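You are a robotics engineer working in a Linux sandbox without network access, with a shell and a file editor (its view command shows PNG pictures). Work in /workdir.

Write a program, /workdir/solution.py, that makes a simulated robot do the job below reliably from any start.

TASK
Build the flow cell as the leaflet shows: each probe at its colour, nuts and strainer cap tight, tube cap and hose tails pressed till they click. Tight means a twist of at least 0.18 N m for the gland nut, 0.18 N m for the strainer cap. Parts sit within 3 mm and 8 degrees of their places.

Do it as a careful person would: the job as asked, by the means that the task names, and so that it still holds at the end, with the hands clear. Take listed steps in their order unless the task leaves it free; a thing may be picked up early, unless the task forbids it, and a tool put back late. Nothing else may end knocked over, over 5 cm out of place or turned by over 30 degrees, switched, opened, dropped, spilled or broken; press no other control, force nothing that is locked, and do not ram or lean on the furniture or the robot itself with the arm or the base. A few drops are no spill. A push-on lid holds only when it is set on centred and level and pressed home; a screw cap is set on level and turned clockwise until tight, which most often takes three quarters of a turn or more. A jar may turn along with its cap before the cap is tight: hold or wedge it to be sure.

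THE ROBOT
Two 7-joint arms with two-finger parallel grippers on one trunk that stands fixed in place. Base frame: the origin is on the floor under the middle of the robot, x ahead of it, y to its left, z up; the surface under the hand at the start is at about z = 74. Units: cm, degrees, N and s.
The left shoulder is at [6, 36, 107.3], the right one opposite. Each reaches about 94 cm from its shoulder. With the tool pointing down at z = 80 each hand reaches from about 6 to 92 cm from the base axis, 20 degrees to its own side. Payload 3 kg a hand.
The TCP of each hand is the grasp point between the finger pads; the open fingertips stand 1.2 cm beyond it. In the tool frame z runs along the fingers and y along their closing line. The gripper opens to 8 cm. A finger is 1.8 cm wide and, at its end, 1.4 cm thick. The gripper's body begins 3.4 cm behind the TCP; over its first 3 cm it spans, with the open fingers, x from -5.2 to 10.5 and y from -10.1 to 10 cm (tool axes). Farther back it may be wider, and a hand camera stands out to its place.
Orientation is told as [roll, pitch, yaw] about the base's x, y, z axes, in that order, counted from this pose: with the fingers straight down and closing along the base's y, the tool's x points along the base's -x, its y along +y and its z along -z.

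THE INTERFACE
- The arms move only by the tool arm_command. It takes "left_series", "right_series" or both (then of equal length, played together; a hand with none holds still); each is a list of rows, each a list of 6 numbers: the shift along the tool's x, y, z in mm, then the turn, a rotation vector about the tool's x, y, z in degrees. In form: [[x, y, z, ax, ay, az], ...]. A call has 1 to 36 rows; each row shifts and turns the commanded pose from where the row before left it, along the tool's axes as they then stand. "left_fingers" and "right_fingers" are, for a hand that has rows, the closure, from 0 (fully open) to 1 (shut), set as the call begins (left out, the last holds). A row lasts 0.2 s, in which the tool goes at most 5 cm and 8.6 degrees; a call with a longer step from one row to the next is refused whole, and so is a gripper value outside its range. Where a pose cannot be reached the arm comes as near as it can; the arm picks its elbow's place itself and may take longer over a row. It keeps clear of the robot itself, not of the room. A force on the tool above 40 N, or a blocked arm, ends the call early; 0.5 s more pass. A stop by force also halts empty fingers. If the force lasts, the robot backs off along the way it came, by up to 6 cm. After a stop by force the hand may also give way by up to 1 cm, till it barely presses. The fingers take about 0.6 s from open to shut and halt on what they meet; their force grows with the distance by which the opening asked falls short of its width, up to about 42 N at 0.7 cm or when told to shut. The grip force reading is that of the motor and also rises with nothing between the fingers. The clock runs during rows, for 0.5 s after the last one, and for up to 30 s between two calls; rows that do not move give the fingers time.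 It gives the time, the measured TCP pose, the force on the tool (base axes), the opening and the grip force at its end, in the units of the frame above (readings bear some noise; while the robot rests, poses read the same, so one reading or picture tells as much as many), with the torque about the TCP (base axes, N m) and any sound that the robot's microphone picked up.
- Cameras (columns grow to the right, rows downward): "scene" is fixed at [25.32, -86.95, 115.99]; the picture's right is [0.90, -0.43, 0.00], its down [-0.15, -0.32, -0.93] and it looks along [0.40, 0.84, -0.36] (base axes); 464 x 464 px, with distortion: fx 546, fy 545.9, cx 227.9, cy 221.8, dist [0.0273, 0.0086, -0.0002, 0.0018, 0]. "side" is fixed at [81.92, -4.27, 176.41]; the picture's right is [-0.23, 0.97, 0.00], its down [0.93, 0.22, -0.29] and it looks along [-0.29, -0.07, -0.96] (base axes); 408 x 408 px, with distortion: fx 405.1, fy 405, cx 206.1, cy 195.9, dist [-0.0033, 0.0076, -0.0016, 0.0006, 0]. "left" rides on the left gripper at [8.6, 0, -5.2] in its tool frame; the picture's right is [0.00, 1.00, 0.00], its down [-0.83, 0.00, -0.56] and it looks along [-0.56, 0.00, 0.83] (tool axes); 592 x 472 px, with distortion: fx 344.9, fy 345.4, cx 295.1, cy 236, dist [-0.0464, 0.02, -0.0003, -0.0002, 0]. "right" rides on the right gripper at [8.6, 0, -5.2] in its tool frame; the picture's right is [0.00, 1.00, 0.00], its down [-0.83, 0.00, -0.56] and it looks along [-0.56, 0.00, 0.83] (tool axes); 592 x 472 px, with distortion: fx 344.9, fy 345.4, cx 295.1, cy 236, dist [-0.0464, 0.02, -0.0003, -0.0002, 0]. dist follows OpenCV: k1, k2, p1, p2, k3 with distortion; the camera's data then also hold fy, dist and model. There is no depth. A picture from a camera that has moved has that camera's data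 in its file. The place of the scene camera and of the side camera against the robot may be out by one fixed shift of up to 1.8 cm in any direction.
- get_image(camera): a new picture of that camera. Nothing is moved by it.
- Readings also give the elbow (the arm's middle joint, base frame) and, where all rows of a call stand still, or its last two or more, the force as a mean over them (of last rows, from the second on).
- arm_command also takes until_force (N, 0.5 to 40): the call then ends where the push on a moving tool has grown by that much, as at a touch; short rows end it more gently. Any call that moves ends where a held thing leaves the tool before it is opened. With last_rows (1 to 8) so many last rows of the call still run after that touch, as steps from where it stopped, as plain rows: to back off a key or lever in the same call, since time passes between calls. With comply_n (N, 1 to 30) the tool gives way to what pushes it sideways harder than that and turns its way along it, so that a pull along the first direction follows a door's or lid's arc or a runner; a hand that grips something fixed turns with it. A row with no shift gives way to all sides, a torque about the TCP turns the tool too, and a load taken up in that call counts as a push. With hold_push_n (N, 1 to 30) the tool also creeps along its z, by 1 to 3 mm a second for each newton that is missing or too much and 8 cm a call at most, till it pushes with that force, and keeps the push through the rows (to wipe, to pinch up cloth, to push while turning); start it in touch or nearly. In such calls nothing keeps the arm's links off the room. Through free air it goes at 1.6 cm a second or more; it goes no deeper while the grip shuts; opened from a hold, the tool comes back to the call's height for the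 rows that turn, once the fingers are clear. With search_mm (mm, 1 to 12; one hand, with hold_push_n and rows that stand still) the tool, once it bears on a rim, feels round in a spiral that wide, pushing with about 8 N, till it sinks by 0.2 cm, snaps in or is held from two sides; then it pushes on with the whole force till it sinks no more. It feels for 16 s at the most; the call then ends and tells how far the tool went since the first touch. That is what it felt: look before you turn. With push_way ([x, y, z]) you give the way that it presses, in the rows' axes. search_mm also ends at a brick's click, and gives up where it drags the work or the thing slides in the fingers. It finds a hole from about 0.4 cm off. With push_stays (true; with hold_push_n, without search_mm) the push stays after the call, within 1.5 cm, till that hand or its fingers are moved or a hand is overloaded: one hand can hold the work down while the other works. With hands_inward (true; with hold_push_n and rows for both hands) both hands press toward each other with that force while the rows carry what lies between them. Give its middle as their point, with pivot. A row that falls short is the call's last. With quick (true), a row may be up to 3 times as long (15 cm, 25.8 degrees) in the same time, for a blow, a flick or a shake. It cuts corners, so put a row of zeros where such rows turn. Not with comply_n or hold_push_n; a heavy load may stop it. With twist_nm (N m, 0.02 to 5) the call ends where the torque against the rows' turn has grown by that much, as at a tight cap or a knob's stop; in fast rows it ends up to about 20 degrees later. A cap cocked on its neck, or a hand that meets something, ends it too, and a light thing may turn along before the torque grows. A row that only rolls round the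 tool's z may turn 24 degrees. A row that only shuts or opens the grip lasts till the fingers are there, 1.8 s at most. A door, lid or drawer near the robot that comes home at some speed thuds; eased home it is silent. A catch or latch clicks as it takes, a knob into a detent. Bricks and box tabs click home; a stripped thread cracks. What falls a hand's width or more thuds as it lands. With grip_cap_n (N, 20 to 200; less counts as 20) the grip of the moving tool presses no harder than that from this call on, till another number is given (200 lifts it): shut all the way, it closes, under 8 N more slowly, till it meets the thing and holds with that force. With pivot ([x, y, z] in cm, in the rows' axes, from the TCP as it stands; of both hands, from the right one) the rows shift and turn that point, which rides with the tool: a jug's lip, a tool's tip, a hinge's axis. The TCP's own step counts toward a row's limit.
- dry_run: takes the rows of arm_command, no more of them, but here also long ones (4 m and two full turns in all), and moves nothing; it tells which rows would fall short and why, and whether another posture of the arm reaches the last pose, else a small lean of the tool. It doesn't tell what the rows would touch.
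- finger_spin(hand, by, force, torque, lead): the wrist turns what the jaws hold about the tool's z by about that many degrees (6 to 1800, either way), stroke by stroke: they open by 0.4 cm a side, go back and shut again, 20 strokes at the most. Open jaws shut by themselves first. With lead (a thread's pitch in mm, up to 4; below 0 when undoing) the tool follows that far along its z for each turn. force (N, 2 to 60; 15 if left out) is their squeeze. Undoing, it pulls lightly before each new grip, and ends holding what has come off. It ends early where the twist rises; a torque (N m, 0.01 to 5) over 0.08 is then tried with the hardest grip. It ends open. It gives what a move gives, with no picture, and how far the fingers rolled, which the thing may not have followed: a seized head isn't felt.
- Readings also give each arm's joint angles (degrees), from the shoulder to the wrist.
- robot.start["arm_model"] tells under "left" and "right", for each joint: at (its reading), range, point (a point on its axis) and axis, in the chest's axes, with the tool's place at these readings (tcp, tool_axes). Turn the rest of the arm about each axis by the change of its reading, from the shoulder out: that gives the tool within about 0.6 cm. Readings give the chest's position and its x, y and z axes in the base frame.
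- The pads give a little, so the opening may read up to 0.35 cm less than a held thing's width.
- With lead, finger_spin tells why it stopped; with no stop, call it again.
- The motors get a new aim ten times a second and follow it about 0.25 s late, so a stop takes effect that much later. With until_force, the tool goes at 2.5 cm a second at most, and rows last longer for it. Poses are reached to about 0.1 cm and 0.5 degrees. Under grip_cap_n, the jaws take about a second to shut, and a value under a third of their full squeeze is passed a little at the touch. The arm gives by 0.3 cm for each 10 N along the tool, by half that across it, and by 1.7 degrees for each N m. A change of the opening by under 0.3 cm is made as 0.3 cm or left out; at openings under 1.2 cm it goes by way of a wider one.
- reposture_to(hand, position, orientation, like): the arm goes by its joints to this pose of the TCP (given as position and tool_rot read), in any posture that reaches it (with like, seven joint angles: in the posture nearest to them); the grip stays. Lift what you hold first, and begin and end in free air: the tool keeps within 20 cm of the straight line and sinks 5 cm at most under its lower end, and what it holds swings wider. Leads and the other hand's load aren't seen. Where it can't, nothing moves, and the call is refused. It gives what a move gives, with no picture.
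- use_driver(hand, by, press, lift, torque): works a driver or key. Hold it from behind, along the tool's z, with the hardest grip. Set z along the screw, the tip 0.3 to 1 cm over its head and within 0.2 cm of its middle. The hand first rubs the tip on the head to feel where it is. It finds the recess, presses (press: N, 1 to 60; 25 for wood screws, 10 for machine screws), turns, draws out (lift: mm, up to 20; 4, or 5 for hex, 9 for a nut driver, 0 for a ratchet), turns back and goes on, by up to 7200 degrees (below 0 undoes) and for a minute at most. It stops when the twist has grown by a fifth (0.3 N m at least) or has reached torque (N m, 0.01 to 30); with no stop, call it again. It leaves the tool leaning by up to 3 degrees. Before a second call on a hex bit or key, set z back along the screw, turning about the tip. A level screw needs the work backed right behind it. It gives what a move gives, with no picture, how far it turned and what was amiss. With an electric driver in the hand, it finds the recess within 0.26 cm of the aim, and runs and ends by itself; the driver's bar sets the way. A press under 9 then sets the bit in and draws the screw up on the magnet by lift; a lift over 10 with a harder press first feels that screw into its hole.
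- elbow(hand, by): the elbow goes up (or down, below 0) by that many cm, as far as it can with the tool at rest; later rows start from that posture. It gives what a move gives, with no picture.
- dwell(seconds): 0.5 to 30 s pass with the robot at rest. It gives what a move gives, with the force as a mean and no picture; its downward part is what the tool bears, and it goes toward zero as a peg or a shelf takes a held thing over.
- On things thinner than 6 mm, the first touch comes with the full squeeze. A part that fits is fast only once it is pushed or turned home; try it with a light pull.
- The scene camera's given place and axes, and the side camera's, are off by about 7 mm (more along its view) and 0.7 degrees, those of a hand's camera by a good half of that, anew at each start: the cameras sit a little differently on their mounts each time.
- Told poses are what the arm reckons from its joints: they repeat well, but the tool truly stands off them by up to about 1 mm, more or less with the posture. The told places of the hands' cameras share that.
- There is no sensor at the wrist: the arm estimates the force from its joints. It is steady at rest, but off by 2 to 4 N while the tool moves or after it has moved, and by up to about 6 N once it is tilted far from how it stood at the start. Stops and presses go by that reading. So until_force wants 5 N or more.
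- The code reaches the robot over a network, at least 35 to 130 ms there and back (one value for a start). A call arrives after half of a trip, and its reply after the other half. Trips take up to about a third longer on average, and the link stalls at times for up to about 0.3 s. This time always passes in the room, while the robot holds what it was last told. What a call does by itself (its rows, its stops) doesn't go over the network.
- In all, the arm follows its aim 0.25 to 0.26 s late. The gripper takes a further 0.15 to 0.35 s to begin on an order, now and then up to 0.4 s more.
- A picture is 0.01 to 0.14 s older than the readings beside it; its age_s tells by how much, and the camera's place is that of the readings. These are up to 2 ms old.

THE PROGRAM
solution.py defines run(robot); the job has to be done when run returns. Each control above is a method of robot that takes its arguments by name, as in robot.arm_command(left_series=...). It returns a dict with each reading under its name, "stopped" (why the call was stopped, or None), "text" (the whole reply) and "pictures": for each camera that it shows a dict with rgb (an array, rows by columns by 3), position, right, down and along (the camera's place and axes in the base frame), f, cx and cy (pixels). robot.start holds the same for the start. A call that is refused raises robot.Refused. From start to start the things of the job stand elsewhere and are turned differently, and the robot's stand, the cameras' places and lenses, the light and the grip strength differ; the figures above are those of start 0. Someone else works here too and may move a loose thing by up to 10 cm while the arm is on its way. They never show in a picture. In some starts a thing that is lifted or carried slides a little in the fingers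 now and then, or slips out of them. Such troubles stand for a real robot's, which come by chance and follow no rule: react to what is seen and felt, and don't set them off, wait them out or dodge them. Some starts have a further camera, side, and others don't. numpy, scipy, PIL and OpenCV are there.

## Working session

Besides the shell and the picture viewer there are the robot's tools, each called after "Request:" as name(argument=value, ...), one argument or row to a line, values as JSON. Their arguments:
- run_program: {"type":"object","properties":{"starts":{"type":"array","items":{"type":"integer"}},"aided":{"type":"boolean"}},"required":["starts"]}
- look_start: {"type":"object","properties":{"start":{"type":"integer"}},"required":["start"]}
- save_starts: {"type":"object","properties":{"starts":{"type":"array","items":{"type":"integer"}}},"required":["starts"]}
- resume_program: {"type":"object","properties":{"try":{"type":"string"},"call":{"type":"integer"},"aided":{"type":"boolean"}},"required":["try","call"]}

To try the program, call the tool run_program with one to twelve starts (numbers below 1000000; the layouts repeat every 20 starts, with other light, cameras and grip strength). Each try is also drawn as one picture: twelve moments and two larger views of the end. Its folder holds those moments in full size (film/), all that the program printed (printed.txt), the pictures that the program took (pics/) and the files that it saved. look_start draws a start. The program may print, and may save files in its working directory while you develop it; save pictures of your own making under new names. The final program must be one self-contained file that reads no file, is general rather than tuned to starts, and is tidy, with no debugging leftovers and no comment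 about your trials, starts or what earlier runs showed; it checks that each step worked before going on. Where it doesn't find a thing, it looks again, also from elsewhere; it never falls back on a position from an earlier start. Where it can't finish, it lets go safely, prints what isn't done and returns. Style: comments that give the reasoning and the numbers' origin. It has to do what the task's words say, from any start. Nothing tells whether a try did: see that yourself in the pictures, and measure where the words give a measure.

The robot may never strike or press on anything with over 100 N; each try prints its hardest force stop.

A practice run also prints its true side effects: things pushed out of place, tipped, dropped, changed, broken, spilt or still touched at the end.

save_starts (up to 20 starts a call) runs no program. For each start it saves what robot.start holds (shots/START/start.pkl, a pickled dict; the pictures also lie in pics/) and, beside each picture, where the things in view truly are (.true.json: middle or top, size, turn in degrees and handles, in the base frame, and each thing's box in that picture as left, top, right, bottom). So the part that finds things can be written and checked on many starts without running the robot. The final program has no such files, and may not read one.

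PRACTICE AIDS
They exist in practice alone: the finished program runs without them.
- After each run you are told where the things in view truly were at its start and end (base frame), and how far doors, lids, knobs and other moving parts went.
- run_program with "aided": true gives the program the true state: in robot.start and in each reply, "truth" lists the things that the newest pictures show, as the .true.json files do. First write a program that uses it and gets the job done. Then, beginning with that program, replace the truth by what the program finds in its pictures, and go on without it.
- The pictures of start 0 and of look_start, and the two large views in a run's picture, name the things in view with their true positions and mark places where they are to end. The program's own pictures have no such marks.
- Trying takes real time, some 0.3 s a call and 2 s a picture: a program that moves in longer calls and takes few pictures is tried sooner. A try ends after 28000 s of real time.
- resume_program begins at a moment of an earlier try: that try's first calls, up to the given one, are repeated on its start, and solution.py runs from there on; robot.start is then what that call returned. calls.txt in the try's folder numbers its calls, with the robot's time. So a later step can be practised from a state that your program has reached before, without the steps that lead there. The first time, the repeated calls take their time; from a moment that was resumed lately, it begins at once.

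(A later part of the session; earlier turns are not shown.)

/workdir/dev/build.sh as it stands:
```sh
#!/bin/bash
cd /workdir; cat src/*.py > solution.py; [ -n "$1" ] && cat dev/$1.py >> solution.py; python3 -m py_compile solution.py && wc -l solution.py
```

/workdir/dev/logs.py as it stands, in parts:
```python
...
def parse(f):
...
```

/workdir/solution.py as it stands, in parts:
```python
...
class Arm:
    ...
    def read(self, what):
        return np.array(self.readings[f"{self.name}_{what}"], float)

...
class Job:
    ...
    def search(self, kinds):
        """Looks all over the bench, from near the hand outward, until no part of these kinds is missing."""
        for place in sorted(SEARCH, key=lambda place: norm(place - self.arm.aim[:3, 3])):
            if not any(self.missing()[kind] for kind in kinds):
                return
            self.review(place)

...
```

```bash
cd /workdir; cat src/70_plan.py
```

```text
# ---------------------------------------------------------------- planning

@dataclass(eq=False)
class Seat:
    """Where a part belongs. The heights are those of its foot."""
    kind: Kind
    port: object
    entry: float              # it meets the opening
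    let_go: float             # it rests by itself
    home: float               # it is tight or has clicked
    sunk: float = -1.0        # so much of it is then hidden
    mate: "Seat" = None       # the part that it goes on or into
    finish: str = ""          # "turn" or "click"
    visited: bool = False     # a part was lowered here, and nobody has looked since
    felt: bool = False        # a part was felt to go in
    turned: float = 0.0       # degrees by which it has been screwed on
    detours: int = 0          # parts moved or looked at again for its sake
    hopes: list = field(default_factory=list)     # where drags were to bring its part
    done: bool = False

    def __str__(self):
        port = f"probe port {self.port + 1}" if isinstance(self.port, int) else f"the {self.port} port"
        return f"the {self.kind.name} at {port}"

    def place(self, bench, height):
        """The point at this height on the line along which the part goes in."""
        if mate := bench.fitted.get(self.mate):
            return mate.at((height - mate.at(0)[2]) / mate.axis[2])
        return np.append(moved(bench.block, PORTS[self.port][0])[:2], height)

    def expected(self, bench):
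        return Part(self.kind, frame(self.place(bench, self.home)), sunk=self.sunk)

    def settled(self, part):
        """The height of a part that is down is known better than a picture can tell it."""
        return part.placed(raised(part.pose, self.home - part.at(0)[2]))


def leaflet_steps(colours):
    """The seats in the leaflet's order; colours are those of the three probe ports' labels."""
    seals = [Seat(SEAL, port, 79.8, 79.1, 79.1, 0.75) for port in range(3)]
    probes = [Seat(PROBES[colours[seal.port]], seal.port, 80.7, 76.45, 76.45, 4.25, seal) for seal in seals]
    probes.sort(key=lambda seat: KINDS.index(seat.kind))
    # A nut is let go 0.3 above its thread: any lower, and the palm would meet the probe.
    nuts = [Seat(NUT, probe.port, 85.35, 79.6, 78.9, mate=probe, finish="turn") for probe in probes]
    screen = Seat(SCREEN, "strainer", 79.6, 75.8, 75.8, 3.85)
    tube = Seat(TUBE, "sight", 78.78, 75.8, 75.8, 3.05)
    return [*seals, *probes, *nuts,
            screen, Seat(CAP, "strainer", 81.2, 78.93, 78.45, mate=screen, finish="turn"),
            tube, Seat(FLOAT, "sight", 85.4, 84.75, 78.4, mate=tube),
            Seat(LID, "sight", 85.4, 84.7, 84.45, mate=tube, finish="click"),
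            *(Seat(TAIL, port, 77.2, 76.15, 76.0, 1.2, finish="click") for port in ("in", "out"))]


def seat_for(part, seats):
    return next((seat for seat in seats if seat.kind is part.kind and not seat.done), None)


@dataclass
class Move:
    """A pose in which a hand takes a part or lets it go; the cost includes what has to follow."""
    cost: float = np.inf
    arm: Arm = None
    tool: np.ndarray = None
    gap: float = 0.0          # how wide the fingers stand open there
    held: Part = None
    part: Part = None
    stroke: np.ndarray = None     # of a hand that drags the part instead


# A plain grasp in free space costs about 1; each further step makes a mishap likelier.
HANDOVER, PUT_STANDING, PUT_LYING, PUT_INVERTED, PUT_ANYHOW = 7, 7, 20, 30, 45
YAWS = tuple(range(-180, 180, 15))
LEANS = (0, -12, 12, -24, 24)
# Low over the bench the camera (at -27) or the box opposite it (at 48) comes down to the fingertips.
LOW_LEANS = (-27, 48)
ALL_LEANS = (*LEANS, 36, 48)
HAND_SPAN = 15     # things farther than this from a part are clear of the hand that takes it
HANDY = 48, 72     # this strip of the bench is well away from its front edge and from the leaflet
MEETING = np.array([61, 0, 99])     # where the hands meet; their cameras then clear the cell


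def cheapest(*moves):
    return min(moves, key=lambda move: move.cost, default=Move())


def crowding(clearance):
    return clearance ** -2 if clearance > 0.35 else np.inf


def finger_crowding(tool, gap, prisms):
    return crowding(room(moved(tool, finger_points(round(gap, 1))), (0.3, 0.03), prisms))


def best_pose(arm, tools, width, prisms, bound=np.inf, others=None):
    """The cheapest of these poses for fingers that open round something of this width.

    For a grasp, others are all obstacles but the part: none may come between it and a pad.
    The hand may then stand a little aside, as the pads push the part to their middle.
    """
    best, asides = Move(bound), (0,) if others is None else (0, -0.35, 0.35)
    for cost, tool in sorted(((arm.strain(tool), tool) for tool in tools), key=first):
        if cost + 0.5 >= best.cost:
            break
        body = np.vstack([moved(tool, HAND_BODY), arm.posture(tool)[0] + WRIST_BALL])
        cost += crowding(room(body, (0.9, 0.35), prisms))
        # Something tall between the camera and the fingers spoils the pictures.
        sight = np.linspace(moved(tool, 1.2 * Z), moved(tool, TOLD_MOUNT[:3, 3]), 10)[3:] + 1.5 * Z
        cost += 4 * max(0, 1 - room(sight, (1.0, 0.8), prisms))
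        for aside, spare in [(aside, 1.2) for aside in asides] + [(0, 0.7)]:
            if cost + 0.25 < best.cost:
                pose, gap = tool @ frame(aside * Y), round(width + spare, 1) if width else 0.0
                total = cost + finger_crowding(pose, gap, prisms)
                if total < best.cost and (others is None or finger_crowding(pose, width, others) < np.inf):
                    best = Move(total, arm, pose, gap)
    return best if best.arm else Move()


def hold(kind, angle, height, depth):
    """A part in the tool frame that is upright when the hand leans by this angle.

    At this height on it, its axis crosses the tool's, depth beyond the TCP.
    """
    axis = turn(Y, -angle) @ -Z
    return Part(kind, along(depth * Z - height * axis, axis))


def top_hold(kind, angle, tips):
    """A hold from above, with the fingers' lowest corner at this height on the part."""
    return hold(kind, angle, tips + overhang(angle) - 0.5 * np.cos(np.radians(angle)), 0.5)


def hold_angle(held):
    """The lean at which a held part is upright; one held by its ends counts as lying."""
    return 90.0 if endwise(held) else float(np.degrees(np.arctan2(held.axis[0], -held.axis[2])))


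def hold_cost(held):
    """A short contact is unsure, and a collar within 0.2 of the pads would push the part out of them."""
    width, touched = contact(held)
    x, y, z = held.skin().T
    collar = (abs(y) > width / 2 + 0.1) & (abs(x) < 1.1) & (z > -0.85) & (z < 1.4)
    return 0.3 / touched ** 2 if touched > 0.34 and not collar.any() else np.inf


def both_ways(part):
    return (part, part.reversed()) if part.kind.alike else (part,)


def carrying(held, height, point, yaw, lean):
    """The tool pose that brings this height on a held part to a point."""
    axes = tool_axes(yaw, lean)
    return frame(point - axes @ held.at(height), axes)


def grasps(part, floor):
    """The ways of taking a part: (cost, hold, yaws, lean). A lift keeps the tips off low things."""
    kind = part.kind

    def depth(height, lean, lift):
        centre = part.at(height)[2]
        tips = max(floor + 0.15, centre - 0.9) + lift
        return (tips + overhang(lean) - centre) / np.cos(np.radians(lean))

    for lift in (0, 0.3, 0.5, 0.7):
        if not part.lying:
            for lean in ALL_LEANS:
                held = (top_hold(kind, lean, kind.tips + lift) if part.upright
                        else top_hold(kind, lean, 0.6 * kind.length + lift).reversed())
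                yield 2 * lift + abs(lean) / 20, held, YAWS, lean
            continue
        # A stubby part is best taken aslant, so that it can be stood up; any other crosswise.
        heights = (kind.length / 2 + spaced(0, 0.7, 0.35) if kind.stubby
                   else (kind.across, 1, kind.length - 1))
        for angle, height in product((*range(-138, -41, 12), 63, *range(78, 139, 12)), heights):
            lean = angle - np.sign(angle) * angle_between(part.axis, Z)
            if LOW_LEANS[0] - 4 < lean < LOW_LEANS[1] + 4:
                held = hold(kind, angle, height, depth(height, lean, lift))
                cost = 2 * lift + abs(lean) / 40 + (not kind.stubby and height != kind.across)
                # Pads that meet it askew turn it square as they close.
                for askew in (0, -12, 12, -24, 24):
                    yield cost + abs(askew) / 4, held, [bearing(part.axis) + 180 * (angle > 0) + askew], lean
        # Where a wall leaves no room beside it, it can be moved by its ends.
        for lean, way, askew in product(ALL_LEANS, (Y, -Y), (0, -12, 12)) if kind.length < 6 and lift < 0.6 else ():
            held = Part(kind, along(depth(kind.length / 2, lean, lift) * Z - kind.length / 2 * way, way))
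            yield 4 * lift + abs(lean) / 20 + abs(askew) / 4, held, [bearing(part.axis) - 90 * way[1] + askew], lean


def rests(held):
    """The ways of putting a held part down: (cost, lean, its tilt when it has come to rest).

    It may be let go tilted by 0.6 of the angle at which it would tip over the other way.
    """
    if endwise(held):
        return [(PUT_LYING, 0, 90)]
    kind, ways = held.kind, []
    tipping = np.degrees(np.arctan2(kind.drums[0][2], kind.length / 2))
    inverted = PUT_STANDING if kind.alike else PUT_INVERTED if kind.stubby else np.inf
    for tilt, cost in ((0, PUT_STANDING), (90, PUT_LYING), (-90, PUT_LYING), (180, inverted)):
        exact = wrapped(hold_angle(held) - tilt)
        lean = float(np.clip(exact, *LOW_LEANS))
        limit = min(30, 0.6 * (90 - tipping if tilt % 180 else tipping))
        lowest = (held.skin() @ tool_axes(0, lean)[2]).min()
        if cost < np.inf and abs(exact - lean) <= limit and lowest < 0.5 - overhang(lean):
            ways.append((cost + 2 * abs(exact - lean) / limit, lean, tilt))
    return sorted(ways) or [(PUT_ANYHOW, 0, np.copysign(90, hold_angle(held)))]


def strokes(part):
    """The ways of shifting a part by the fingertips: (cost, start, stroke, the part then, what to keep clear of).

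    They push it from behind. Where they do not fit there, they bear on its top and rub it along;
    it then rolls only half as far. A long part can also be swung round by an end.
    """
    kind, skin = part.kind, part.skin()
    shares = (0.5, 0.15, 0.85) if part.lying and not kind.stubby else (0.5,)
    for heading, share in product(range(0, 360, 30), shares):
        way, point = turn(Z, heading)[:, 0], part.at(share * kind.length)
        offsets = (skin - point)[:, :2]
        behind = max(-offsets[abs(offsets @ np.cross(Z, way)[:2]) < 1.5] @ way[:2])
        top = max(skin[np.linalg.norm(offsets, axis=1) < kind.radius + 0.1, 2])
        for cost, back, height, gone, own in ((0, behind + 1.8, min(skin[:, 2]) + 0.5, 4, part_prisms(part)),
                                              (5, 0.45 * kind.radius, top - 0.35, 2, []), (8, 0, top - 0.3, 2, [])):
            lever = 2 * (point - part.middle)
            swing = bearing(lever + gone * way) - bearing(lever) if share != 0.5 else 0
            freed = part.carried(frame(point + gone * way, turn(Z, swing)) @ frame(-point))
            yield cost, np.append((point - back * way)[:2], height), 4 * way, freed, own


def meeting_pose(arm, spread):
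    """The hands meet in a V of this angle, cameras outside; under 87 degrees they would touch."""
    return frame(MEETING, tool_axes(-90 * arm.side, -spread / 2))


class Planner:
    """Finds the next move for a seat's part; with no seat, for a part that is only in the way."""

    def __init__(self, arms, bench, seat=None):
        self.arms, self.bench, self.seat, self.prisms = arms, bench, seat, bench.obstacles()
        self.onward_costs = {}

    def seating(self, arm, held, yaws=YAWS):
        """Into its seat; a part that is held too low is let go some way short of it."""
        seat, best = self.seat, Move()
        held = min(both_ways(held), key=lambda part: abs(hold_angle(part)))
        lean = hold_angle(held)
        for short in (0, 0.2, 0.4, 0.6) if abs(lean) < 32 else ():
            cost = 6 * short + abs(lean) / 20
            foot = seat.place(self.bench, seat.let_go + short * (seat.entry - seat.let_go))
            if cost + 0.5 < best.cost:
                tools = [carrying(held, 0, foot, yaw, lean) for yaw in yaws]
                move = best_pose(arm, tools, contact(held)[0], self.prisms, best.cost - cost)
                best = cheapest(best, replace(move, cost=move.cost + cost, held=held))
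        return best

    def lane(self, start):
        """The places by which a part goes to its seat, so that a fall would do least harm.

        From the block it would roll far; by the leaflet or the bench's edge it might get out of reach.
        """
        bench = self.bench
        goal = self.seat.place(bench, 0)
        here, there = moved(inverse(bench.block), [start, goal])[:, 0]

        def risk(route):
            stops = [start * (1, 1, 0), *route, goal]
            points = np.vstack([np.linspace(a, b, int(norm(b - a)) + 1) for a, b in zip(stops, stops[1:])])
            on_block = (abs(moved(inverse(bench.block), points)[:, :2]) < PLATE[:2] + 1).all(1)
            harmful = on_block | (points[:, 0] < HANDY[0]) | (points[:, 0] > HANDY[1])
            return len(points) + 5 * harmful.sum() + 5 * len(route)

        corner = np.clip(here, -PLATE[0] - 2, PLATE[0] + 2)
        return min([[], *(moved(bench.block, [(x, side * (PLATE[1] + 2.5), 0) for x in xs])
                          for side in (1, -1) for xs in ([there], [corner, there]))], key=risk)

    def taking(self, giver, held):
        """Over to the other hand, which takes the part by its top, clear of the giver's fingers."""
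        taker, = (arm for arm in self.arms if arm is not giver)
        best = Move()
        for part, angle in product(both_ways(held), LEANS):
            spread = (-hold_angle(part) - angle) % 360
            if not 87 <= spread <= 185 or endwise(part):
                continue
            giving, taking = meeting_pose(giver, spread), meeting_pose(taker, spread)
            for lift in spaced(0, 1, 0.125):
                new = top_hold(held.kind, angle, held.kind.tips + lift)
                tool = carrying(new, 0, moved(giving, part.at(0)), *yaw_and_lean(taking))
                fingers = moved(inverse(tool) @ giving, finger_points(2.0))
                if fingers[abs(fingers[:, 0]) < 1.3, 2].min(initial=9) > 1.2 + 0.3:
                    cost = HANDOVER + hold_cost(new)
                    if cost + 1 < best.cost:
                        cost += self.seating(taker, new).cost
                        best = cheapest(best, Move(cost, taker, tool, contact(new)[0] + 1.4, new, part))
                    break
        return best

    def onward_cost(self, arm, held):
        """The cost of going on from this hold, by whichever way."""
        key = arm, held.pose[:3, 2:].round(1).tobytes()
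        if key not in self.onward_costs:
            self.onward_costs[key] = self.onward(arm, held).cost
        return self.onward_costs[key]

    def onward(self, arm, held):
        """The seating or the handover that comes next, or a move with no arm to put the part down."""
        best = Move(rests(held)[0][0] + 4)
        if self.seat:
            best = cheapest(best, self.seating(arm, held))
        if self.seat and best.cost > HANDOVER:
            best = cheapest(best, self.taking(arm, held))
        return best

    def fetching(self, parts, arms, yaws=None):
        """The best grasp of any of these parts."""
        best = Move()
        surrounded = [(part, self.bench.without(part).obstacles()) for part in parts]
        for part, others in surrounded + [(part.reversed(), others) for part, others in surrounded
                                          if part.lying and part.kind.alike]:
            prisms = np.vstack([others, np.float32(part_prisms(part))])
            ways = sorted(grasps(part, self.bench.floor_at(part.middle)), key=first)
            for (cost, held, free_yaws, lean), arm in product(ways, arms):
                cost += hold_cost(held)
                least = cost + (HANDOVER if part.lying else 1)
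                if least + 0.5 >= best.cost:
                    continue
                height = (0.5 * Z - held.at(0)) @ held.axis
                tools = [carrying(held, height, part.at(height), yaw, lean)
                         for yaw in (yaws if yaws and not part.lying else free_yaws)]
                move = best_pose(arm, tools, contact(held)[0], prisms, best.cost - least, others)
                if move.arm:
                    cost += move.cost + self.onward_cost(arm, held)
                    best = cheapest(best, replace(move, cost=cost, held=held, part=part))
        return best

    def blockers(self, parts):
        """The loose parts round these, which cannot be taken; first those whose going would help."""
        def distance(other):
            return min(norm((other.middle - part.middle)[:2]) for part in parts)

        def cost_without(other):
            cost = Planner(self.arms, self.bench.without(other), self.seat).fetching(parts, self.arms).cost
            return min(cost, 2 * PUT_ANYHOW) + distance(other) - other.middle[2]

        if not Planner(self.arms, replace(self.bench, loose=parts), None).fetching(parts, self.arms).arm:
            return []
        return sorted((other for other in self.bench.loose if other not in parts and distance(other) < HAND_SPAN),
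                      key=cost_without)

    def shut_in(self, seats):
        """The loose parts for later seats that could hardly be taken once this seat is filled."""
        fitted = {**self.bench.fitted, self.seat: self.seat.expected(self.bench)}
        for part in self.bench.loose:
            if part.kind is not self.seat.kind and norm((part.middle - fitted[self.seat].middle)[:2]) < HAND_SPAN:
                later = Planner(self.arms, replace(self.bench, loose=[part], fitted=fitted), seat_for(part, seats))
                if later.fetching([part], self.arms).cost > PUT_LYING + 4:
                    yield part

    def free_spots(self, count):
        """Places on the table or in a tray that are far from everything, and from each other."""
        spots = grid(spaced(*HANDY, 3), spaced(-45, 45, 3), [0])
        spots[:, 2] = [self.bench.floor_at(spot) for spot in spots]
        apart = np.where(self.prisms[:, -1] > spots[:, 2:] + 0.05, distances(spots, self.prisms), 10).min(1)
        scores = np.where((apart > 4) & (spots[:, 2] <= TRAY_FLOOR), np.minimum(apart, 10), -np.inf)
        return spots[peaks(scores - abs(spots[:, 1]) / 15, spots, count, 14)]

    def setting_down(self, arm, held):
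        """Onto the bench, so that the next grasp of it is a good one."""
        kind, best = held.kind, Move()
        for (_, lean, tilt), spot in product(rests(held), self.free_spots(5)):
            lowest = ((np.vstack([held.skin(), finger_points(2.0) + 0.1 * Z]) - held.middle)
                      @ tool_axes(0, lean)[2]).min()
            for yaws in np.split(np.array(YAWS), 4 if tilt % 180 else 1):
                tools = [carrying(held, kind.length / 2, spot - lowest * Z, yaw, lean) for yaw in yaws]
                move = best_pose(arm, tools, contact(held)[0], self.prisms, best.cost - 2)
                if move.arm:
                    axis = (unit(held.carried(move.tool).axis * (1, 1, 0) + 1e-6 * X) if tilt % 180
                            else -Z if tilt and not kind.alike else Z)
                    middle = spot + (kind.radius if tilt % 180 else kind.length / 2) * Z
                    part = Part(kind, along(middle - kind.length / 2 * axis, axis))
                    ahead = min(self.fetching([part], self.arms).cost, 2 * PUT_INVERTED)
                    best = cheapest(best, replace(move, cost=move.cost + ahead, held=held, part=part))
        return best

    def turning(self, height):
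        """The arm and the range of yaws for the longest free stroke round the seat's axis."""
        place, best = self.seat.place(self.bench, height), (0, None, 0, 0)
        for arm in self.arms:
            tools = sorted((frame(place, tool_axes(yaw, 0)) for yaw in range(-180, 180, 10)), key=arm.unwrapped_yaw)
            costs = [best_pose(arm, [tool], 2 * self.seat.kind.radius - 0.1, self.prisms).cost for tool in tools]
            for free, run in groupby(range(len(tools)), key=lambda k: costs[k] < 9):
                run = list(run)
                low, high = arm.unwrapped_yaw(tools[run[0]]), arm.unwrapped_yaw(tools[run[-1]])
                worth = (high - low) / (4 + np.mean([costs[k] for k in run])) if free and high - low > 35 else 0
                best = max(best, (worth, arm, low, high), key=first)
        return best[1:]

    def touching(self, point, leans, prisms):
        """Shut fingertips on a point; a leaning hand touches with their lower edge."""
        best = Move()
        for arm, lean in product(self.arms, leans):
            touch = np.array([-0.9 * np.sign(lean), 0, 1.2])
            tools = [frame(point - tool_axes(yaw, lean) @ touch, tool_axes(yaw, lean)) for yaw in YAWS]
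            move = best_pose(arm, tools, 0, prisms, best.cost - abs(lean) / 8)
            best = cheapest(best, replace(move, cost=move.cost + abs(lean) / 8))
        return best

    def pressing(self):
        top = self.bench.fitted[self.seat].at(self.seat.kind.length)[2]
        return self.touching(self.seat.place(self.bench, top + 0.1), LEANS, self.prisms)

    def dragging(self, part):
        """A stroke of the fingertips that brings a part from a wall into the open, and well within reach."""
        rest, moves = self.bench.without(part), []
        others = rest.obstacles()
        walls = others[others[:, -1] > part.skin()[:, 2].min() + 0.3]

        def plight(freed):
            apart = np.minimum(distances(freed.skin(), walls).min(1), 8)
            # A hand that points straight down reaches 78 from its shoulder.
            beyond = max(0, min(norm((freed.middle - arm.shoulder)[:2]) for arm in self.arms) - 78)
            in_vain = sum(norm(freed.middle - hope) < 0.5 for hope in self.seat.hopes)
            return 100 * np.mean(apart == 0) - 10 * apart.mean() + 5 * beyond + 20 * in_vain

        for cost, start, stroke, freed, own in sorted(
                ((cost + plight(freed), *how, freed, own) for cost, *how, freed, own in strokes(part)), key=first):
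            # The obstacles as the hand meets them along its way.
            swept = np.vstack([others - np.pad(gone * stroke[:2], (0, 6)) for gone in (0, 0.5, 1)] + own)
            move = self.touching(start, ALL_LEANS, swept) if room(start[None], (0.3, 0.03), swept) > 1 else Move()
            if move.arm:
                ahead = Planner(self.arms, replace(rest, loose=rest.loose + [freed]), self.seat)
                cost += move.cost + move.arm.strain(shifted(move.tool, stroke))
                cost += min(ahead.fetching([freed], self.arms).cost, 2 * PUT_ANYHOW)
                moves.append(replace(move, cost=cost, part=freed, stroke=stroke))
                if len(moves) == 5:
                    break
        return cheapest(*moves)

    def viewpoints(self, point, distance, count, leans):
        """An arm, and poses from which its camera sees a point from different sides."""
        def outlook(arm):
            tools = [viewpoint(point, distance, yaw, lean) for yaw in YAWS for lean in leans]
            costs = np.array([arm.strain(arm.lifted(tool, self.prisms)) for tool in tools])
            sides = np.array([tool[:3, 1] for tool in tools])
            picked = peaks(-costs, sides, count, 1.2)     # a chord of 1.2 is some 75 degrees
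            return sum(costs[picked]) + 10 * (count - len(picked)), arm, [tools[k] for k in picked]

        _, arm, tools = min(map(outlook, self.arms), key=first)
        return arm, [arm.lifted(tool, self.prisms) for tool in sorted(tools, key=arm.unwrapped_yaw)]
```

```bash
cd /workdir; sed -n 1,270p src/80_job.py
```

```text
# ------------------------------------------------------------------ the job

# Each arm's first pictures: the place (for the left arm), the distance, the yaw and the lean.
SURVEY = (((62, 42), 36, 0, 12), ((64, 36), 32, -75, 15), ((62, 20), 36, 0, 12), ((70, 2), 38, -15, 0))
# Its pictures of the block: the distance, the yaw, the lean and the fingers' opening.
CALIBRATION = ((26, 0, 10, 8), (24, -90, 10, 4), (20, -45, 5, 2))
# Where a lost part is looked for; the pictures of neighbouring places overlap.
SEARCH = grid((50, 70), (-50, -25, 0, 25, 50), [TABLE])
# The TCP's height for turning: the tips are on the nut, and the palm is 0.3 above the probes.
TURNING = 82.25
PITCH = 0.15
DETOURS = 5     # for one seat; this keeps a wrong belief from holding up the job for ever


class Lost(Exception):
    """Something that the job needs is nowhere to be seen."""


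class Job:
    """Each step is chosen from what is known then, so after a mishap the work simply goes on from there."""

    def __init__(self, robot):
        readings = dict(robot.start)
        self.robot, self.arms = robot, [Arm(robot, name, readings) for name in SIDE]
        self.arm = self.arms[0]      # the one at work; the other is parked
        self.bench, self.seats = Bench(), []
        self.doubts = []             # places where something may have moved
        self.misses = []             # parts that were not found or not caught where they were seen
        self.block_moved = False

    def planner(self, seat=None):
        return Planner(self.arms, self.bench, seat)

    def use(self, arm):
        for other in self.arms:
            if other is not arm:
                other.park(self.bench.obstacles())
        self.arm = arm
        return arm

    def reach(self, arm, tool, **options):
        """Brings a hand to a pose, and lets it settle there."""
        self.use(arm).travel(tool, self.bench.obstacles(), still=2, **options)

    def look_from(self, arm, tool, **options):
        self.reach(arm, tool, **options)
        return arm.look()

    def looks_at(self, place, distance, count, leans=(12,)):
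        arm, tools = self.planner().viewpoints(place, distance, count, leans)
        for tool in tools:
            view = self.look_from(arm, tool)
            yield view.without([arm.held.carried(view.tool)] if arm.held else [])

    # ............................................................. looking

    def survey(self, swivel):
        """Finds everything and calibrates both cameras; another swivel gives other viewpoints."""
        bench, wide, close, fits = self.bench, {}, {}, {}

        def look(arm, place, distance, yaw, lean, gap=8):
            tool = arm.within_reach(viewpoint(place, distance, arm.side * (yaw - swivel), lean))
            return self.look_from(arm, arm.lifted(tool, bench.obstacles()), gap=gap)

        for arm in self.arms:
            wide[arm] = [look(arm, (x, arm.side * y, TABLE + 1), *how) for (x, y), *how in SURVEY]
        middle = [view for arm in self.arms for view in wide[arm][2:]]
        bench.leaflet = flat(*find_leaflet(middle).values)
        guess = spot_block([middle[:2], middle[2:]])
        for arm in reversed(self.arms):
            close[arm] = [look(arm, (*guess[:2], BAR[1][2]), *how) for how in CALIBRATION]
            mount, fit = calibrate(close[arm], guess)
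            if fit.share < 0.75:
                mount, fit = calibrate(close[arm], find_block(close[arm]).values)
            if fit.share < 0.65 or norm(fit.values[:2] - guess[:2]) > 8:
                raise Failed(f"the {arm.name} camera does not see the block clearly where it was spotted")
            arm.mount, fits[arm] = mount, fit
        blocks = np.array([flat(*fit.values[:4]) for fit in fits.values()])
        if norm(blocks[0, :2, 3] - blocks[1, :2, 3]) > 0.8 or angle_between(*blocks[:, :3, 0]) > 3:
            raise Failed("the two cameras disagree on where the block is")
        agreed = blocks[:, :3, 3].mean(0) * (1, 1, 0)
        bench.block = flat(*agreed[:2], bearing(blocks[:, :3, 0].mean(0)))
        for arm, block in zip(fits, blocks):
            change = agreed - block[:3, 3]
            arm.offset, arm.aim = arm.offset + change, shifted(arm.aim, change)
            for view in wide[arm] + close[arm]:
                view.tool = shifted(view.tool, change)
                view.set_mount(arm.mount)
        bench.leaflet = flat(*find_leaflet(middle).values)
        bench.trays = {arm.name: flat(*find_tray(wide[arm][:3], arm.name).values) for arm in self.arms}
        self.seats = leaflet_steps(label_colours(close[self.arm], bench.block))
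        self.take_stock([view for views in wide.values() for view in views])

    def missing(self):
        """The parts that are still needed and whose place is not known."""
        known = self.bench.loose + [arm.held for arm in self.arms if arm.held]
        return (Counter(seat.kind for seat in self.seats if seat not in self.bench.fitted)
                - Counter(part.kind for part in known))

    def times_missed(self, part):
        return sum(miss.kind is part.kind and norm(miss.middle - part.middle) < 0.7 for miss in self.misses)

    def take_stock(self, views):
        """Brings the list of loose parts up to date, as far as these pictures show them."""
        bench, doubtful = self.bench, []
        before, bench.loose = bench.loose, []
        for part in before:
            near = showing(views, part.middle)
            if again := relocate(near, part, bench.floor_at) if len(near) > 1 else part:
                bench.note(again)
            else:
                doubtful.append(part)
        # What was missed three times is something else that looks like a part.
        lookalikes = [part for part in self.misses if self.times_missed(part) > 2]
        for on_block in (False, True):
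            bench.loose += find_parts(views, self.missing(), bench, bench.loose + lookalikes, on_block)
        # A part that shows neither here nor elsewhere may merely be hidden.
        for part in doubtful:
            if self.missing()[part.kind] and not any(map(part.coincides, bench.loose)):
                bench.note(part)

    def review(self, place):
        place = np.clip(place, (44, -58, TABLE + 1), (74, 58, TABLE + 1))
        self.take_stock(list(self.looks_at(place, 28, 3)))

    def search(self, kinds):
        """Looks all over the bench, from near the hand outward, until no part of these kinds is missing."""
        for place in sorted(SEARCH, key=lambda place: norm(place - self.arm.aim[:3, 3])):
            if not any(self.missing()[kind] for kind in kinds):
                return
            self.review(place)

    def find_block_again(self):
        views = list(self.looks_at(self.bench.block[:3, 3] + TABLE * Z, 36, 2))
        fit = find_block(views)
        if fit.share < 0.45:
            raise Failed("the block is not to be seen")
        self.bench.move_block(flat(*fit.values))
        self.block_moved = False

    def register(self, view, seat):
        """Measures the seat in the very picture that guides the hand, so that the camera's errors cancel."""
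        bench = self.bench
        block, fit = refit_block([view.without(bench.fitted.values())], bench.block, PORTS[seat.port][0])
        if fit.share < 0.4:
            self.block_moved = True
            raise Failed(f"only {fit.share:.0%} of the block's edges are where they were")
        bench.move_block(block)

    def seen_in(self, seat, limit):
        """The part in a seat or just over it, if any; it looks from up to three sides for a foot below the limit."""
        bench, part = self.bench, None
        middle = seat.expected(bench).middle
        if seat.kind is FLOAT:
            # It shows only from straight above, through the tube's mouth.
            views, depth = self.looks_at(middle, 19, 2, (28.5,)), 0
        else:
            views, depth = self.looks_at(middle, 19, 2), seat.entry - seat.home
            if norm((self.arm.aim[:3, 3] - middle)[:2]) < 3:
                views = chain([self.arm.look()], views)
        for view in views:
            self.register(view.without([seat.expected(bench)]), seat)
            if seat.kind is NUT:
                # From 5 up, the probe stands out of the nut and hides its bore.
                view = view.without([replace(bench.fitted[seat.mate], sunk=5.0)])
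            part = find_in_port([view], seat.expected(bench), depth) or part
            if part and part.at(0)[2] < limit:
                break
        return part

    def inspect(self, seat):
        """Looks whether the part that was let go at a seat is in it."""
        # The task allows 0.3. A thread or a catch takes a part in from higher; the float has only to be in the tube.
        limit = seat.entry if seat.kind is FLOAT else seat.let_go + 0.4 if seat.finish else seat.home + 0.3
        part = self.seen_in(seat, limit)
        seat.visited = False
        if part is None:
            raise Failed("it is not to be seen in its place", near=seat.expected(self.bench).middle)
        if part.at(0)[2] >= limit:
            self.bench.note(part)
            raise Failed(f"it stands {part.at(0)[2] - seat.home:.1f} cm too high")
        self.bench.fitted[seat], seat.done = part if seat.finish else seat.settled(part), not seat.finish

    # ............................................................ handling

    def choose_and_fetch(self, seat):
        """Takes up a part for the seat, or first one that is in the way or about to be shut in."""
        planner = self.planner(seat)
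        parts = [part for part in self.bench.loose if part.kind is seat.kind]
        move = planner.fetching(parts, self.arms)
        if seat.detours < DETOURS:
            for other in planner.shut_in(self.seats) if move.arm else planner.blockers(parts):
                aside = self.planner().fetching([other], self.arms)
                if aside.arm:
                    seat.detours += 1
                    return self.fetch(aside, None)
        if move.arm:
            return self.fetch(move, seat)
        move = cheapest(*map(planner.dragging, parts))
        if not move.arm:
            raise Failed(f"there is no room to take the {seat.kind.name}", near=parts[0].middle)
        seat.hopes.append(move.part.middle)
        self.drag(move)

    def drag(self, move):
        """Draws a part away from a wall with the shut fingertips; where it ends up has to be seen."""
        arm = move.arm
        self.bench.forget(move.part)
        self.doubts.append(move.part.middle)
        self.reach(arm, raised(move.tool, 3.5), gap=0, grip_cap_n=20)
        arm.lower(raised(move.tool, -0.15), 0.25, 6)
        arm.lower(shifted(arm.aim, move.stroke - 0.1 * Z), 0.5, 18)     # 0.1 deeper keeps up the pressure
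        arm.go(raised(arm.aim, 3), step=1.5)

    def fetch(self, move, seat):
        arm, seen, bench = move.arm, move.part, self.bench
        yaw = yaw_and_lean(move.tool)[0]
        views = []
        if seen.lying or seen.fit and seen.fit.share < 0.5:
            # From one side alone, its slope cannot be told.
            side = min((arm.lifted(viewpoint(seen.middle, 18, yaw + way, 12), bench.obstacles())
                        for way in (-70, 70)), key=arm.strain)
            views += [self.look_from(arm, side)] if arm.strain(side) < np.inf else []
        views.append(self.look_from(arm, raised(move.tool, 5), gap=move.gap))
        # A part that was found again just where the close look had missed it is believed.
        part = relocate(views, seen, bench.floor_at) or (seen if self.times_missed(seen) else None)
        bench.forget(seen)
        if part is None:
            self.misses.append(seen)
            raise Failed(f"the {seen.kind.name} is no longer where it was", near=seen.middle)
        bench.note(part)
        move = self.planner(seat).fetching([part], [arm], (yaw, yaw - 8, yaw + 8))
        if not move.arm:
            raise Failed(f"the {part.kind.name} cannot be taken from this side")
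        self.reach(arm, raised(move.tool, 3.5), gap=move.gap)
        bench.forget(part)
        try:
            short = arm.lower(move.tool, 0.5, 10)
            held = move.held.carried(frame(moved(inverse(arm.pose), move.tool[:3, 3]) * (1, 0, 1)))
            if short > 0.35 or not contact(held)[0]:
                raise Failed(f"the hand met something on its way down to the {part.kind.name}")
            arm.grip(held)
        except Failed as trouble:
            self.misses.append(part)
            raise Failed(str(trouble), near=part.middle) from None
        arm.go(raised(arm.aim, 2.5), arm.lifted(raised(arm.aim, 2.5), bench.obstacles()), step=2.5)

    def deliver(self, arm, seat):
        """Takes the part in a hand one step on: into its seat, to the other hand, or onto the bench."""
        arm.go(arm.lifted(arm.aim, self.bench.obstacles()), still=1)
        arm.held = refit_held(arm.look(), arm.held)
        # After two setbacks the part may not be held as the picture suggests; a new grasp settles that.
        wanted = arm.held.kind is seat.kind and arm.setbacks < 2
        move = self.planner(seat if wanted else None).onward(arm, arm.held)
        if move.arm is arm and not arm.held.fit and seat.detours < DETOURS:
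            print(f"At {seat}: it is not seen to hang in the fingers as it should, so it is taken anew")
            seat.detours += 1
            self.put_down(arm)
        elif move.arm is arm:
            self.insert(move, seat)
        elif move.arm:
            self.hand_over(arm, move)
        else:
            self.put_down(arm)

    def put_down(self, arm):
        move = self.planner(seat_for(arm.held, self.seats)).setting_down(arm, arm.held)
        if not move.arm:
            raise Failed(f"there is no room to put the {arm.held.kind.name} down")
        self.reach(arm, raised(move.tool, 2))
```

```bash
cd /workdir; sed -n 271,520p src/80_job.py
```

```text
        arm.lower(raised(move.tool, -0.4), 0.2, 6)
        arm.release(move.gap)
        self.bench.note(move.part)
        arm.go(raised(arm.aim, 3), step=1.5)

    def hand_over(self, giver, move):
        taker, new = move.arm, move.held
        yaw, lean = yaw_and_lean(move.tool)
        view = self.look_from(giver, meeting_pose(giver, -2 * lean))
        giver.held = refit_held(view, move.part)
        top = new.kind.length
        if norm(giver.held.at(top) - move.part.at(top)) > 0.35:
            return     # it has slid, so the handover is planned anew
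        part = giver.held.carried(view.tool)

        def taking(back):
            return carrying(new, top, part.at(top), yaw, lean) @ frame(-back * Z)

        self.arm = taker
        taker.travel(taking(12), self.bench.obstacles(), gap=move.gap)
        try:
            taker.go(taking(3.5), step=2.5, still=2)
            # The taker's own camera measures the end that stands out of the giver's fingers.
            end = replace(part, sunk=new.kind.tips - 0.3)
            end = refit([taker.look()], end, (0.15, 0.15, 0.15, 2, 2), (8, 5, 3, 2), top)
            part = replace(end, sunk=-1.0) if end.fit.share > 0.4 else part
            if taker.lower(taking(0), 0.4) > 0.3:
                raise Failed("the hands met too early")
            held = part.carried(inverse(taker.pose))
            taker.grip(held.placed(along(held.at(0) * (1, 0, 1), held.axis * (1, 0, 1))))
            giver.release(giver.gap + 1.5)
        finally:
            empty = taker if giver.held else giver
            empty.go(empty.aim @ frame(-9 * Z), step=2)
            self.arm = giver if giver.held else taker
        self.use(taker)

    def check_mate(self, view, seat):
        """Measures the part that the seat's own goes on: it has some play, or may have been knocked out."""
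        fitted = self.bench.fitted
        mate = refit([view], fitted[seat.mate], (0.06, 0.06, 0.05, 1, 1), (6, 4, 3, 2), seat.mate.sunk)
        if mate.fit.share > 0.35:
            fitted[seat.mate] = seat.mate.settled(mate)
        elif mate.fit.share < 0.28 and seat.detours < DETOURS:
            seat.detours += 2
            for other in self.seats:
                if seat.mate in (other, other.mate) and fitted.pop(other, None):
                    other.done, other.visited = False, True
            raise Failed(f"the {mate.kind.name} is no longer to be seen in its place")

    def line_up(self, move, seat):
        """Brings a held part just over its opening, by sight; gives the move that is left."""
        arm, yaw = move.arm, yaw_and_lean(move.tool)[0]
        arm.held = move.held

        def over(rise):
            return shifted(move.tool, seat.place(self.bench, seat.entry + rise) - moved(move.tool, move.held.at(0)))

        for place in self.planner(seat).lane(arm.held.carried(arm.aim).middle):
            tool = arm.lifted(shifted(move.tool, place - moved(move.tool, move.held.at(0))), self.bench.obstacles())
            if arm.strain(tool) < np.inf:
                arm.travel(tool, self.bench.obstacles())
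        for attempt, rise in enumerate((2.5, 0.45, 0.45, 0.45)):
            if attempt > 1:
                arm.go(over(1.2))     # the joints stick: a small step sideways alone is not followed
            view = self.look_from(arm, over(rise), **({"until_force": 12} if attempt else {}))
            arm.held = refit_held(view, arm.held)
            view = view.without([arm.held.carried(view.tool)])
            self.register(view, seat)
            if seat.mate and attempt == 0:
                self.check_mate(view, seat)
            move = self.planner(seat).seating(arm, arm.held, [yaw])
            if not move.arm:
                raise Failed("it has shifted in the fingers")
            miss = inverse(view.tool) @ over(rise)
            if attempt and norm((over(rise) - view.tool)[:2, 3]) < 0.07 and angle_between(miss[:3, 2], Z) < 1.5:
                break
        return move

    def insert(self, move, seat):
        arm = move.arm
        try:
            move = self.line_up(move, seat)
        finally:
            # A part that slips out just over its seat may fall straight in.
            seat.visited = not arm.held and norm((arm.aim - move.tool)[:2, 3]) < 3
        seat.visited, arm.heard = True, ""
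        # It aims 0.15 too deep, so that the part is felt to bear. A stop 0.3 early is a rim.
        for force in (8, 10, 13):
            if arm.lower(raised(move.tool, -0.15), 0.25, force) < 0.45:
                break
            # Feeling about would only drag a probe's seal along.
            if seat.kind not in PROBES.values():
                arm.feel_in()
        else:
            seat.visited = False
            raise Failed(f"it sticks {(arm.aim - move.tool)[2, 3]:.1f} cm short of its seat")
        seat.felt, seat.turned = True, 0.0
        if seat.finish == "click" and moved(move.tool, move.held.at(0))[2] < seat.let_go + 0.05:
            arm.press()
        arm.release(move.gap)
        if seat.finish == "click" and arm.clicked:
            self.bench.fitted[seat], seat.visited, seat.done = seat.expected(self.bench), False, True
        arm.go(raised(arm.aim, 5), step=2.5, still=1)

    def press_home(self, seat):
        """Presses a part that has not clicked yet with the shut fingertips."""
        move = self.planner(seat).pressing()
        if move.arm:
            arm = move.arm
            self.register(self.look_from(arm, raised(move.tool, 4), gap=0, grip_cap_n=20), seat)
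            self.reach(arm, raised(move.tool, 1))
            arm.heard = ""
            arm.lower(raised(move.tool, -0.8), 0.2)
            arm.press()
            arm.go(raised(arm.aim, 4), step=2.5, still=1)
            seat.done = arm.clicked
        if not seat.done:
            raise Failed("it did not click")

    def tighten(self, seat):
        """Turns a nut or cap clockwise, stroke by stroke, until two strokes in a row meet a firm twist.

        The stop is set to 0.5 N m, as the torque reading wanders by 0.2; that is well over the 0.18
        asked for. Fingers that slip before it still twist harder than 0.18, so the turning also
        ends after 1800 degrees: the thread is three turns long.
        """
        arm, low, high = self.planner(seat).turning(TURNING)
        if not arm:
            raise Failed("there is no room to turn it")
        kind, bench = seat.kind, self.bench
        gap = 2 * kind.radius + 1.1

        def start(rise):
            return frame(replace(seat, mate=None).place(bench, TURNING + rise), tool_axes(high, 0))

        self.register(self.look_from(arm, start(4), gap=gap), seat)
        self.reach(arm, start(2))
        if arm.lower(start(0.15), 0.4, 10) > 0.35:
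            raise Failed("the hand met something on its way down to it")
        stops, most = 0, seat.turned + 1800
        while True:
            arm.grip(top_hold(kind, 0, kind.length - 0.8))
            try:
                before = arm.unwrapped_yaw(arm.pose)
                # The stop comes late in fast rows, so they slow down toward the thread's end.
                stopped = arm.roll(high - low, 24 if seat.turned < 500 and not stops else 12, PITCH, twist_nm=0.5)
                stroke = before - arm.unwrapped_yaw(arm.pose)
            finally:
                arm.release(gap)
            seat.turned += stroke
            stops = (stops + 1 if stroke < 70 else 1) if stopped else 0
            if stops == 2 or seat.turned > most:
                break
            arm.roll(-stroke)
            arm.go(start(0.15 if seat.turned < 500 else 0.05), still=1)
        arm.go(raised(arm.aim, 5), step=2.5, still=2)
        # The whole thread is only 0.45 long. After a firm stop past its second turn, the picture need
        # only show that the part is still on; otherwise it has to show that it is down.
        limit = seat.home + (0.4 if stops == 2 and seat.turned > 720 else 0.2)
        part = self.seen_in(seat, limit)
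        if part is None or part.at(0)[2] >= limit:
            raise Failed(f"it is not seen to be down after {seat.turned:.0f} degrees")
        bench.fitted[seat], seat.done = seat.settled(part), True

    # .......................................................... the sequence

    def advance(self, seat):
        """One step toward finishing a seat."""
        holders = [arm for arm in self.arms if arm.held]
        if self.block_moved:
            self.find_block_again()
        elif holders:
            self.deliver(self.use(holders[0]), seat)
        elif seat in self.bench.fitted:
            try:
                (self.tighten if seat.finish == "turn" else self.press_home)(seat)
            finally:
                if not seat.done:
                    del self.bench.fitted[seat]
                    seat.visited = True
        elif seat.visited:
            self.inspect(seat)
        elif self.doubts:
            self.review(self.doubts.pop())
        elif any(part.kind is seat.kind for part in self.bench.loose):
            self.choose_and_fetch(seat)
        else:
            self.recover_lost(seat)

    def recover_lost(self, seat):
        count = self.missing()[seat.kind]
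        self.search([seat.kind])
        if self.missing()[seat.kind] < count:
            return
        if seat.felt:
            print(f"{seat} was felt to go in and is nowhere else, but no picture confirms it.")
            self.bench.fitted[seat], seat.done = seat.expected(self.bench), not seat.finish
        elif self.misses:
            self.misses.clear()
        else:
            raise Lost(f"no {seat.kind.name} is to be seen on the bench")

    def attempt(self, what, step, *arguments):
        """Runs a step. If it fails, notes how and where, and gives False."""
        try:
            step(*arguments)
            return True
        except (Failed, self.robot.Refused) as trouble:
            print(f"{what}: {trouble}")
            for arm in self.arms:
                arm.aim = arm.pose
            self.arm.mishaps.append(self.arm.aim)
            self.arm.setbacks += 1
            if getattr(trouble, "near", None) is not None:
                self.doubts.append(np.array(trouble.near))
            return False

    def build(self):
        if not any(self.attempt("Survey", self.survey, swivel) for swivel in (0, 15, 30)):
            raise Lost("the block is not to be seen clearly")
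        # A part whose place is unknown could be knocked over.
        self.attempt("Search", self.search, KINDS)
        steps = Counter()
        while seat := next((seat for seat in self.seats if not seat.done), None):
            steps[seat] += 1
            if steps[seat] > 45:     # a seat takes 3 to 5 steps, and a mishap as many again
                raise Lost(f"{seat} could not be finished")
            self.attempt(f"At {seat}", self.advance, seat)

    def stand_back(self):
        for arm in self.arms:
            for _ in range(3):
                if arm.held:
                    self.attempt("Letting go", self.put_down, arm)
        for arm in sorted(self.arms, key=lambda arm: arm is not self.arm):
            self.attempt("Parking", arm.park, self.bench.obstacles())


def run(robot):
    job = Job(robot)
    try:
        job.build()
    except Exception as reason:     # whatever it is, the hands must still let go and stand back
        print(f"Stopping: {reason}.")
    job.stand_back()
    undone = [str(seat) for seat in job.seats if not seat.done] if job.seats else ["everything"]
    print("Not done: " + "; ".join(undone) if undone else "The flow cell is built.")
```

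```bash
cd /workdir; dev/build.sh; python3 - <<'E'
import ast,re,collections
s=open('solution.py').read()
t=ast.parse(s)
words=collections.Counter(re.findall(r'[A-Za-z_]\w*',s))
names=set()
for n in ast.walk(t):
    if isinstance(n,(ast.FunctionDef,ast.ClassDef)): names.add(n.name)
    if isinstance(n,ast.Name) and isinstance(n.ctx,ast.Store): names.add(n.id)
    if isinstance(n,ast.alias): names.add((n.asname or n.name).split('.')[0])
    if isinstance(n,ast.Attribute) and isinstance(n.ctx,ast.Store): names.add(n.attr)
print([n for n in names if words[n]<2])
# unused locals / args
for f in ast.walk(t):
    if isinstance(f,ast.FunctionDef):
        loads={n.id for n in ast.walk(f) if isinstance(n,ast.Name) and isinstance(n.ctx,ast.Load)}
        st={n.id for n in ast.walk(f) if isinstance(n,ast.Name) and isinstance(n.ctx,ast.Store)}|{a.arg for a in f.args.args}
        u=[x for x in st-loads if x not in('_','self')]
        if u: print(f.name,u)
print(max(map(len,s.splitlines())))
print([l for l in s.splitlines() if re.search(r'\b(trial|run \d|start \d|debug|TODO|open\(|pickle|truth)\b',l,re.I)])
E
grep -n "print(" solution.py; time python3 dev/mock.py 21 23 0.1 5 2>&1 | tail -20
```

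```text
2445 solution.py
['__str__']
117
[]
2183:            print(f"At {seat}: it is not seen to hang in the fingers as it should, so it is taken anew")
2394:            print(f"{seat} was felt to go in and is nowhere else, but no picture confirms it.")
2407:            print(f"{what}: {trouble}")
2442:        print(f"Stopping: {reason}.")
2445:    print("Not done: " + "; ".join(undone) if undone else "The flow cell is built.")
1 OK sim 765s cpu 26s pics 119 msgs 2 {'slide': 1} The flow cell is built.
2 OK sim 707s cpu 15s pics 108 msgs 0 {'slide': 2} The flow cell is built.
real	0m41.482s
user	0m39.074s
sys	0m2.580s
```

```bash
cd /workdir; dev/build.sh; cp -r src src_023; cp solution.py final_023.py
```

```text
2445 solution.py
```

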